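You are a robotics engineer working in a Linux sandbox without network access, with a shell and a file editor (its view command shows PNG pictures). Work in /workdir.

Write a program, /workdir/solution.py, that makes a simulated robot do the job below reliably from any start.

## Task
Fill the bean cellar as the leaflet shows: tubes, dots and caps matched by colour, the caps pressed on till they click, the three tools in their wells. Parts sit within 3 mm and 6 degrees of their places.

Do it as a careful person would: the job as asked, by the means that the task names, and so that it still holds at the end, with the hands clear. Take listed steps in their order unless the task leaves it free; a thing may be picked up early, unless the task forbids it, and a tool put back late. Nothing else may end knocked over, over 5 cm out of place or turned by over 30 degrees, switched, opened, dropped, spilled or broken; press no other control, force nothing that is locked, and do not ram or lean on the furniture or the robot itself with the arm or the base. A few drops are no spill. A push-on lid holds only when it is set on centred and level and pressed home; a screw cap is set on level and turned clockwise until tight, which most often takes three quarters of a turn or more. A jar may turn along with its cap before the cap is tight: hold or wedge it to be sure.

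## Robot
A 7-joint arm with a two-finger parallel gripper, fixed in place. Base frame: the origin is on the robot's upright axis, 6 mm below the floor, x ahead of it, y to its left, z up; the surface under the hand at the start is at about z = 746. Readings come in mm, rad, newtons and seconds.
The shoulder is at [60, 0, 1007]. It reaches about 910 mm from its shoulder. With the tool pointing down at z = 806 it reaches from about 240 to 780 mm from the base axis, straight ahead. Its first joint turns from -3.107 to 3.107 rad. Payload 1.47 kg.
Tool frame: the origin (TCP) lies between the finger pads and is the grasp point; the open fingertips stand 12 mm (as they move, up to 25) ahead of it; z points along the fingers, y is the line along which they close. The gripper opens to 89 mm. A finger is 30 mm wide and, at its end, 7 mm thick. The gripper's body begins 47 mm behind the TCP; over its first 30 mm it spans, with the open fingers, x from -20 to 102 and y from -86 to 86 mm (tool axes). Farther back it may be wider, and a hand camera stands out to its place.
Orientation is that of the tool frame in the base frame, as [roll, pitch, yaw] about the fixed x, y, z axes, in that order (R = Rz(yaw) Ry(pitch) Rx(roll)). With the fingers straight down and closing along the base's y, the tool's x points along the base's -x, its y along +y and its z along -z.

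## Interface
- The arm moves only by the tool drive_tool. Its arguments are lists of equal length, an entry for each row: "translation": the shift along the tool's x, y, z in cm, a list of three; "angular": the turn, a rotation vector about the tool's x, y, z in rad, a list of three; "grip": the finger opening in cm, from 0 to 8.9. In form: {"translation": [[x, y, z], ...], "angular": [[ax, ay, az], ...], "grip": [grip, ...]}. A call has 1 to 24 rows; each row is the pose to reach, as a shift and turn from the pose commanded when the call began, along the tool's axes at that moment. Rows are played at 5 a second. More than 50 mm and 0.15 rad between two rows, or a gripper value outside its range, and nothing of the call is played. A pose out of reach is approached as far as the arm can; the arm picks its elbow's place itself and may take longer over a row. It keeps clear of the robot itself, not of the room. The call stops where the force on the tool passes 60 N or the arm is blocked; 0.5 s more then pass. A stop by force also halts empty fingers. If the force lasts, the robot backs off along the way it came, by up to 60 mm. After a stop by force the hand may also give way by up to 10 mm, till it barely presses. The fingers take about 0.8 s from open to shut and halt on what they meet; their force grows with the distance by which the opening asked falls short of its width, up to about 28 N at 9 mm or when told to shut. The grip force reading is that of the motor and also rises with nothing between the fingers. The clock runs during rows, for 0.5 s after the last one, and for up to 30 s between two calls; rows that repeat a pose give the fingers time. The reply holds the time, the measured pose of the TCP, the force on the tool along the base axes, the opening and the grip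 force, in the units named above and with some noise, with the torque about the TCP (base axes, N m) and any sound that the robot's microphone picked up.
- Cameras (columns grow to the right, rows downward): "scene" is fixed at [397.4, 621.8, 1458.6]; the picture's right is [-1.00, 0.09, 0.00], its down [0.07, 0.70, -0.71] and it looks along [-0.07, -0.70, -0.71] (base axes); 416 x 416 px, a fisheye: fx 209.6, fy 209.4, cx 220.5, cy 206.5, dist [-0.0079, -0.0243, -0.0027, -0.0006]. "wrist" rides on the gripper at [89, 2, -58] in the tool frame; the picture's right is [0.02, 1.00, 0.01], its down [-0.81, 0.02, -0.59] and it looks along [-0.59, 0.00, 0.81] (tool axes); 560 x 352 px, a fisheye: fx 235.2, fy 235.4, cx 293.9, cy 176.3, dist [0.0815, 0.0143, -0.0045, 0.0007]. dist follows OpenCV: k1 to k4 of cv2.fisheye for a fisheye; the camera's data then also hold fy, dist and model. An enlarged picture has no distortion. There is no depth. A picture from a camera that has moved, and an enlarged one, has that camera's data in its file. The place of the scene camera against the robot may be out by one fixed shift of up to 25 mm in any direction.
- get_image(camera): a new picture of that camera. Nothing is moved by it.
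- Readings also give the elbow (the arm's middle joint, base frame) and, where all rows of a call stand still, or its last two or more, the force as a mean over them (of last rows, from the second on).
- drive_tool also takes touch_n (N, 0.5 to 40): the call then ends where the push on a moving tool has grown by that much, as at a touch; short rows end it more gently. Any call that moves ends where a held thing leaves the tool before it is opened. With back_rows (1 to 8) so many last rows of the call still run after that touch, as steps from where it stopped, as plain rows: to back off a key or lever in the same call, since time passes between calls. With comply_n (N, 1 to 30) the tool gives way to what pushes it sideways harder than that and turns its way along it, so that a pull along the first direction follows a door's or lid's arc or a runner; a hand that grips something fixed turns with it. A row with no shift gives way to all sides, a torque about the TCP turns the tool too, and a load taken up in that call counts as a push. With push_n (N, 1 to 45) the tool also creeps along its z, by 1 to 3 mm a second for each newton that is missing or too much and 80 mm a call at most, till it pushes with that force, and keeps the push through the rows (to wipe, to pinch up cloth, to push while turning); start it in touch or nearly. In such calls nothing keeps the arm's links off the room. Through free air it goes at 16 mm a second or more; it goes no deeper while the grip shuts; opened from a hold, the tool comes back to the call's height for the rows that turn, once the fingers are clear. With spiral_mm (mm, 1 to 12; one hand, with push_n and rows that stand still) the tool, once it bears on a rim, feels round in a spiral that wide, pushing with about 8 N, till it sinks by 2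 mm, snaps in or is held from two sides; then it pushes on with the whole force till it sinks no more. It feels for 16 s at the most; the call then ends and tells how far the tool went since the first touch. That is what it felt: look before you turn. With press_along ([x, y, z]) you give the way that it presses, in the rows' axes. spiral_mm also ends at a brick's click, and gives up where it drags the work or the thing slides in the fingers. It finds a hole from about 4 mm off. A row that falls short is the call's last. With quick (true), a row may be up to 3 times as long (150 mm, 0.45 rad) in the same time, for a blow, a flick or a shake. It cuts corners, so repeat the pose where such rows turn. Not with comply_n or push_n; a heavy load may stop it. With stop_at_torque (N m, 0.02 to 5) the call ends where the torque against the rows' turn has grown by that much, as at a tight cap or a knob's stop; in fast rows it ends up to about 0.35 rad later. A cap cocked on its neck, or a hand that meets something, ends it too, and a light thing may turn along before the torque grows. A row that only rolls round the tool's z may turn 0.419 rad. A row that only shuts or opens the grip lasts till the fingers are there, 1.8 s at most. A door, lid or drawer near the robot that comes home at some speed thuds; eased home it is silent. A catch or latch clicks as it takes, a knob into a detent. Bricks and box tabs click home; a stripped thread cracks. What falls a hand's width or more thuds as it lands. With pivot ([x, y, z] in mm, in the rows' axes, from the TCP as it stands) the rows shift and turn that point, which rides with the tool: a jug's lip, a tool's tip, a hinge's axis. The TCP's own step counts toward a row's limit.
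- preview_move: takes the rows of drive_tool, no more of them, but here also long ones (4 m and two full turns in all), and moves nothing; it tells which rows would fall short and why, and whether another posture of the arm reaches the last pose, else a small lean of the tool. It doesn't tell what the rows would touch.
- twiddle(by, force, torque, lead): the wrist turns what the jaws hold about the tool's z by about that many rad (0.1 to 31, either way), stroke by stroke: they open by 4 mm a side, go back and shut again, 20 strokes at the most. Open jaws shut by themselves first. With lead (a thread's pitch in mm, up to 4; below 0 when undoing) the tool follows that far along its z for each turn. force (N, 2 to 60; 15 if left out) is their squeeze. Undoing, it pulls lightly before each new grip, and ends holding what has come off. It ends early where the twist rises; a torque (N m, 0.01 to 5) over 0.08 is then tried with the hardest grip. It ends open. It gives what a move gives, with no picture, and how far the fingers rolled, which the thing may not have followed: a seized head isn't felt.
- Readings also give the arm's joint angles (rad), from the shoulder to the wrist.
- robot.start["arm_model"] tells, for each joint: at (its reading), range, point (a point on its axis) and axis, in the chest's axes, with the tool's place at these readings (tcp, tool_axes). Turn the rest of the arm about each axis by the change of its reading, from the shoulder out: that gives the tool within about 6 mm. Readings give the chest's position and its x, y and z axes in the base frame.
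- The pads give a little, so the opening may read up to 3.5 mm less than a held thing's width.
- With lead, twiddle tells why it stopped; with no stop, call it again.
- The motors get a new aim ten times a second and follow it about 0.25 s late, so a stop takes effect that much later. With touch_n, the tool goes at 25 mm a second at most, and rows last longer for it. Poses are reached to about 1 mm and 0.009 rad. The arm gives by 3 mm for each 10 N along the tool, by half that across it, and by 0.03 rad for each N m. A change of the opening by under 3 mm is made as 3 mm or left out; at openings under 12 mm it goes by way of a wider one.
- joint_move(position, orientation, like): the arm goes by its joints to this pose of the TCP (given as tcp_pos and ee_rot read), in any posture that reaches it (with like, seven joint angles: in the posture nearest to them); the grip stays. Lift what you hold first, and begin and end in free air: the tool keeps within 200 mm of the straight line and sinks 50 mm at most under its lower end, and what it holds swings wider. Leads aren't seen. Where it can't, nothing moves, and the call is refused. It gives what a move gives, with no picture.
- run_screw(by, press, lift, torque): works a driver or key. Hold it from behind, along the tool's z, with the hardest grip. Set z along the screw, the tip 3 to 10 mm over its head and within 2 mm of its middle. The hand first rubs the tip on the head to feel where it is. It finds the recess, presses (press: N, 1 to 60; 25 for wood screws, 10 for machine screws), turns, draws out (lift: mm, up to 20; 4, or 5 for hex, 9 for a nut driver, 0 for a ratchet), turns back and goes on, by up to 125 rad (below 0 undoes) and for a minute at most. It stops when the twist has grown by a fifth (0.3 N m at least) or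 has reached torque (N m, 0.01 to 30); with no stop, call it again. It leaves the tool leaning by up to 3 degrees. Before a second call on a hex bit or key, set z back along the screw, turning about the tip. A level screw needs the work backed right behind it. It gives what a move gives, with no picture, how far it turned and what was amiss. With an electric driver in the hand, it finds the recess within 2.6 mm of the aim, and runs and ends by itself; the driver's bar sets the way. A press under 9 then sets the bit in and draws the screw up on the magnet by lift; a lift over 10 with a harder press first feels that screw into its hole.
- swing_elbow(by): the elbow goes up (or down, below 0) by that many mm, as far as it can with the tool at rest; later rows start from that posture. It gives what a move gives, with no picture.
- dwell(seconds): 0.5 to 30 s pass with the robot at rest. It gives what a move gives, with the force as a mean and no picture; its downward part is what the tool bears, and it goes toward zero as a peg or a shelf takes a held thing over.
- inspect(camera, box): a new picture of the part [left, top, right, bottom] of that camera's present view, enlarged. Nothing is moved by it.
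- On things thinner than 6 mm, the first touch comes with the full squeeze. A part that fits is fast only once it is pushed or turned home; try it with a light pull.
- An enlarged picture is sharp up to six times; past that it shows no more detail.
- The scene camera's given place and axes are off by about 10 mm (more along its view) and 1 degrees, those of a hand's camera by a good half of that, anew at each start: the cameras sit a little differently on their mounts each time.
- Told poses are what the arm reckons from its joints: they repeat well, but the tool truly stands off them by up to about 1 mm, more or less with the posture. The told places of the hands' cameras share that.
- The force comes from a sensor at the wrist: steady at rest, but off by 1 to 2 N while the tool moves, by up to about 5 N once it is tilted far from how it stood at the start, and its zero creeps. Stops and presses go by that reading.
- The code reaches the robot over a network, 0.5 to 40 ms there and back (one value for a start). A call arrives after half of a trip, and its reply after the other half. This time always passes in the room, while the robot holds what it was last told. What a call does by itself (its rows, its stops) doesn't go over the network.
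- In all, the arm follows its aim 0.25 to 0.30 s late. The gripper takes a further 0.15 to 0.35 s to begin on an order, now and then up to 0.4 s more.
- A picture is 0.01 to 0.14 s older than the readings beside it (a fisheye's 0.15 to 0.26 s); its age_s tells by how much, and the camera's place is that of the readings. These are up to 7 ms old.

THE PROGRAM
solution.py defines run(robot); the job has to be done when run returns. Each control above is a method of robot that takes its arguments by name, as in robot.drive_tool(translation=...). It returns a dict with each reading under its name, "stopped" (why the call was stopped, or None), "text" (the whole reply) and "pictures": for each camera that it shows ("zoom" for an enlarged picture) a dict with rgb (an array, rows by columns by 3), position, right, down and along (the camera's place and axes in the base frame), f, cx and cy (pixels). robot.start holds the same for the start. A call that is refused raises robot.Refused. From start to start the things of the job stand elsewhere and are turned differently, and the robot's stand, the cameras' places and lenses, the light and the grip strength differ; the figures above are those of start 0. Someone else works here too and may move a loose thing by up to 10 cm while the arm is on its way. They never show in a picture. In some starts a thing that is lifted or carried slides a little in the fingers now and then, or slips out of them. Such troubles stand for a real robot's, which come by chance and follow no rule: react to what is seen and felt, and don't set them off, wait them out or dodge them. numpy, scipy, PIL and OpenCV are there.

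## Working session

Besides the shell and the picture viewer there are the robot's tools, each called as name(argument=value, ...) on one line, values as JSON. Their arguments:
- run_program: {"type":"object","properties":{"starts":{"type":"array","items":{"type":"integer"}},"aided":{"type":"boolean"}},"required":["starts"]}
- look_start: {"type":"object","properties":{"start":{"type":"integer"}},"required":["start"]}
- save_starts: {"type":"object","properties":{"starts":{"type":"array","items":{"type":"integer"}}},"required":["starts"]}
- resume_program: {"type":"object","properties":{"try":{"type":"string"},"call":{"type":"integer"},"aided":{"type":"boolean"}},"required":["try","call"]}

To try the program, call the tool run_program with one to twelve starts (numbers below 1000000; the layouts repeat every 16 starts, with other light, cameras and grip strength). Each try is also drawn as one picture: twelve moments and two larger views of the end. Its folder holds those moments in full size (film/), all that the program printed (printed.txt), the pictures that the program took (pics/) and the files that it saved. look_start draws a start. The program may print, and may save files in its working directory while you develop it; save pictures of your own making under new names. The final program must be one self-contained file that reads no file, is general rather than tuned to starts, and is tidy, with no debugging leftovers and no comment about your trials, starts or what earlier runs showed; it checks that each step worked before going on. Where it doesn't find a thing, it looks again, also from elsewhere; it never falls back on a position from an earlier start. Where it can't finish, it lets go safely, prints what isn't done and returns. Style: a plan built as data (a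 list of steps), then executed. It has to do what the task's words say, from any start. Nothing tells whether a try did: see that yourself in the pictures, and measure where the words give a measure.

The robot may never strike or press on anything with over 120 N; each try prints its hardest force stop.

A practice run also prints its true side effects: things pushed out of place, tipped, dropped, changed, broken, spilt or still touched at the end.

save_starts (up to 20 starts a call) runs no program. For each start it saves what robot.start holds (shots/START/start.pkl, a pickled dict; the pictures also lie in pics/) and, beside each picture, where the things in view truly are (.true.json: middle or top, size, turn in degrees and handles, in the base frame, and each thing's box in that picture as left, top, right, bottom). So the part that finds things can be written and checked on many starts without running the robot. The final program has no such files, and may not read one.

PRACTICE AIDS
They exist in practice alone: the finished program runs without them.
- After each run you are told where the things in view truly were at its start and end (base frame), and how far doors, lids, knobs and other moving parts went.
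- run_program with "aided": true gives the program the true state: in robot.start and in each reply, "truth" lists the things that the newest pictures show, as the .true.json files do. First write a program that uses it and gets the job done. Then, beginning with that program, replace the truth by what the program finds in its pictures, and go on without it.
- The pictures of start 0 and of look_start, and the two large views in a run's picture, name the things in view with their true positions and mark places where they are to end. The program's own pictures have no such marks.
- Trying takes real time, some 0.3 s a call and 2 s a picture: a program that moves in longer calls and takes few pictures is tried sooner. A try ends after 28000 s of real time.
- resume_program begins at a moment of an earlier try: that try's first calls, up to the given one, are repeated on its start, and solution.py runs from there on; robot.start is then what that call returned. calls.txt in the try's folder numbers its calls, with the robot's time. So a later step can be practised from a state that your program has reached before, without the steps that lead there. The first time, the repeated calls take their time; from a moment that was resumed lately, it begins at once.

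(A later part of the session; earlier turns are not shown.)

View /workdir/runs/042_start194/film.png

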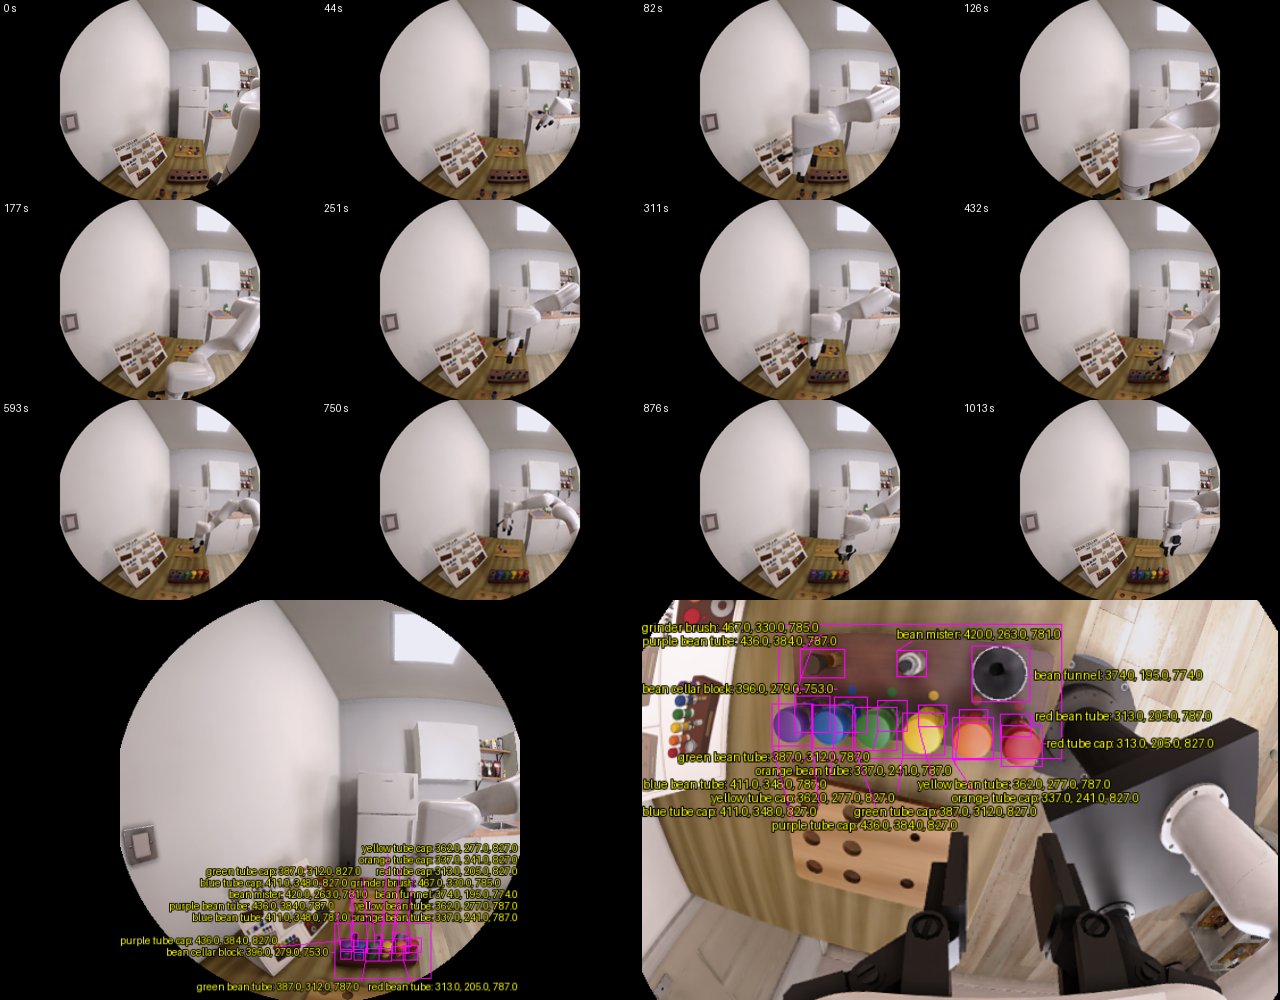

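View /tmp/m.png

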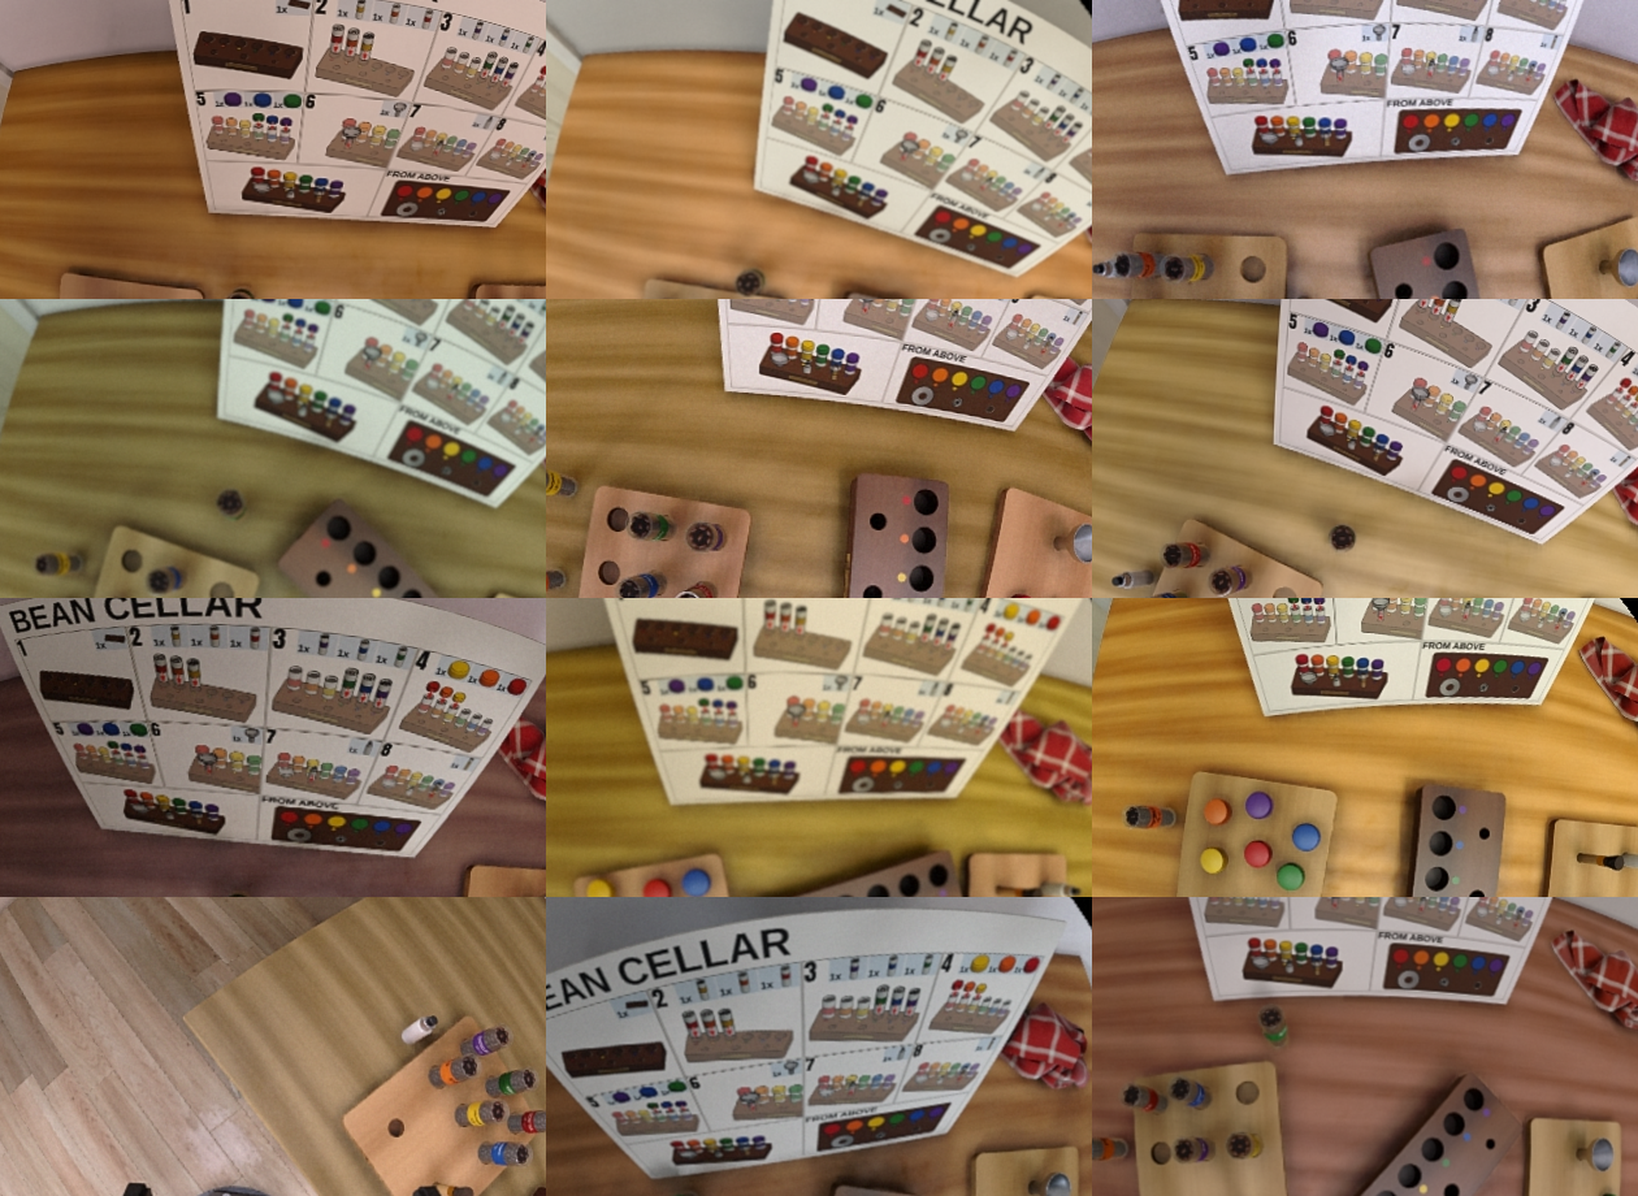

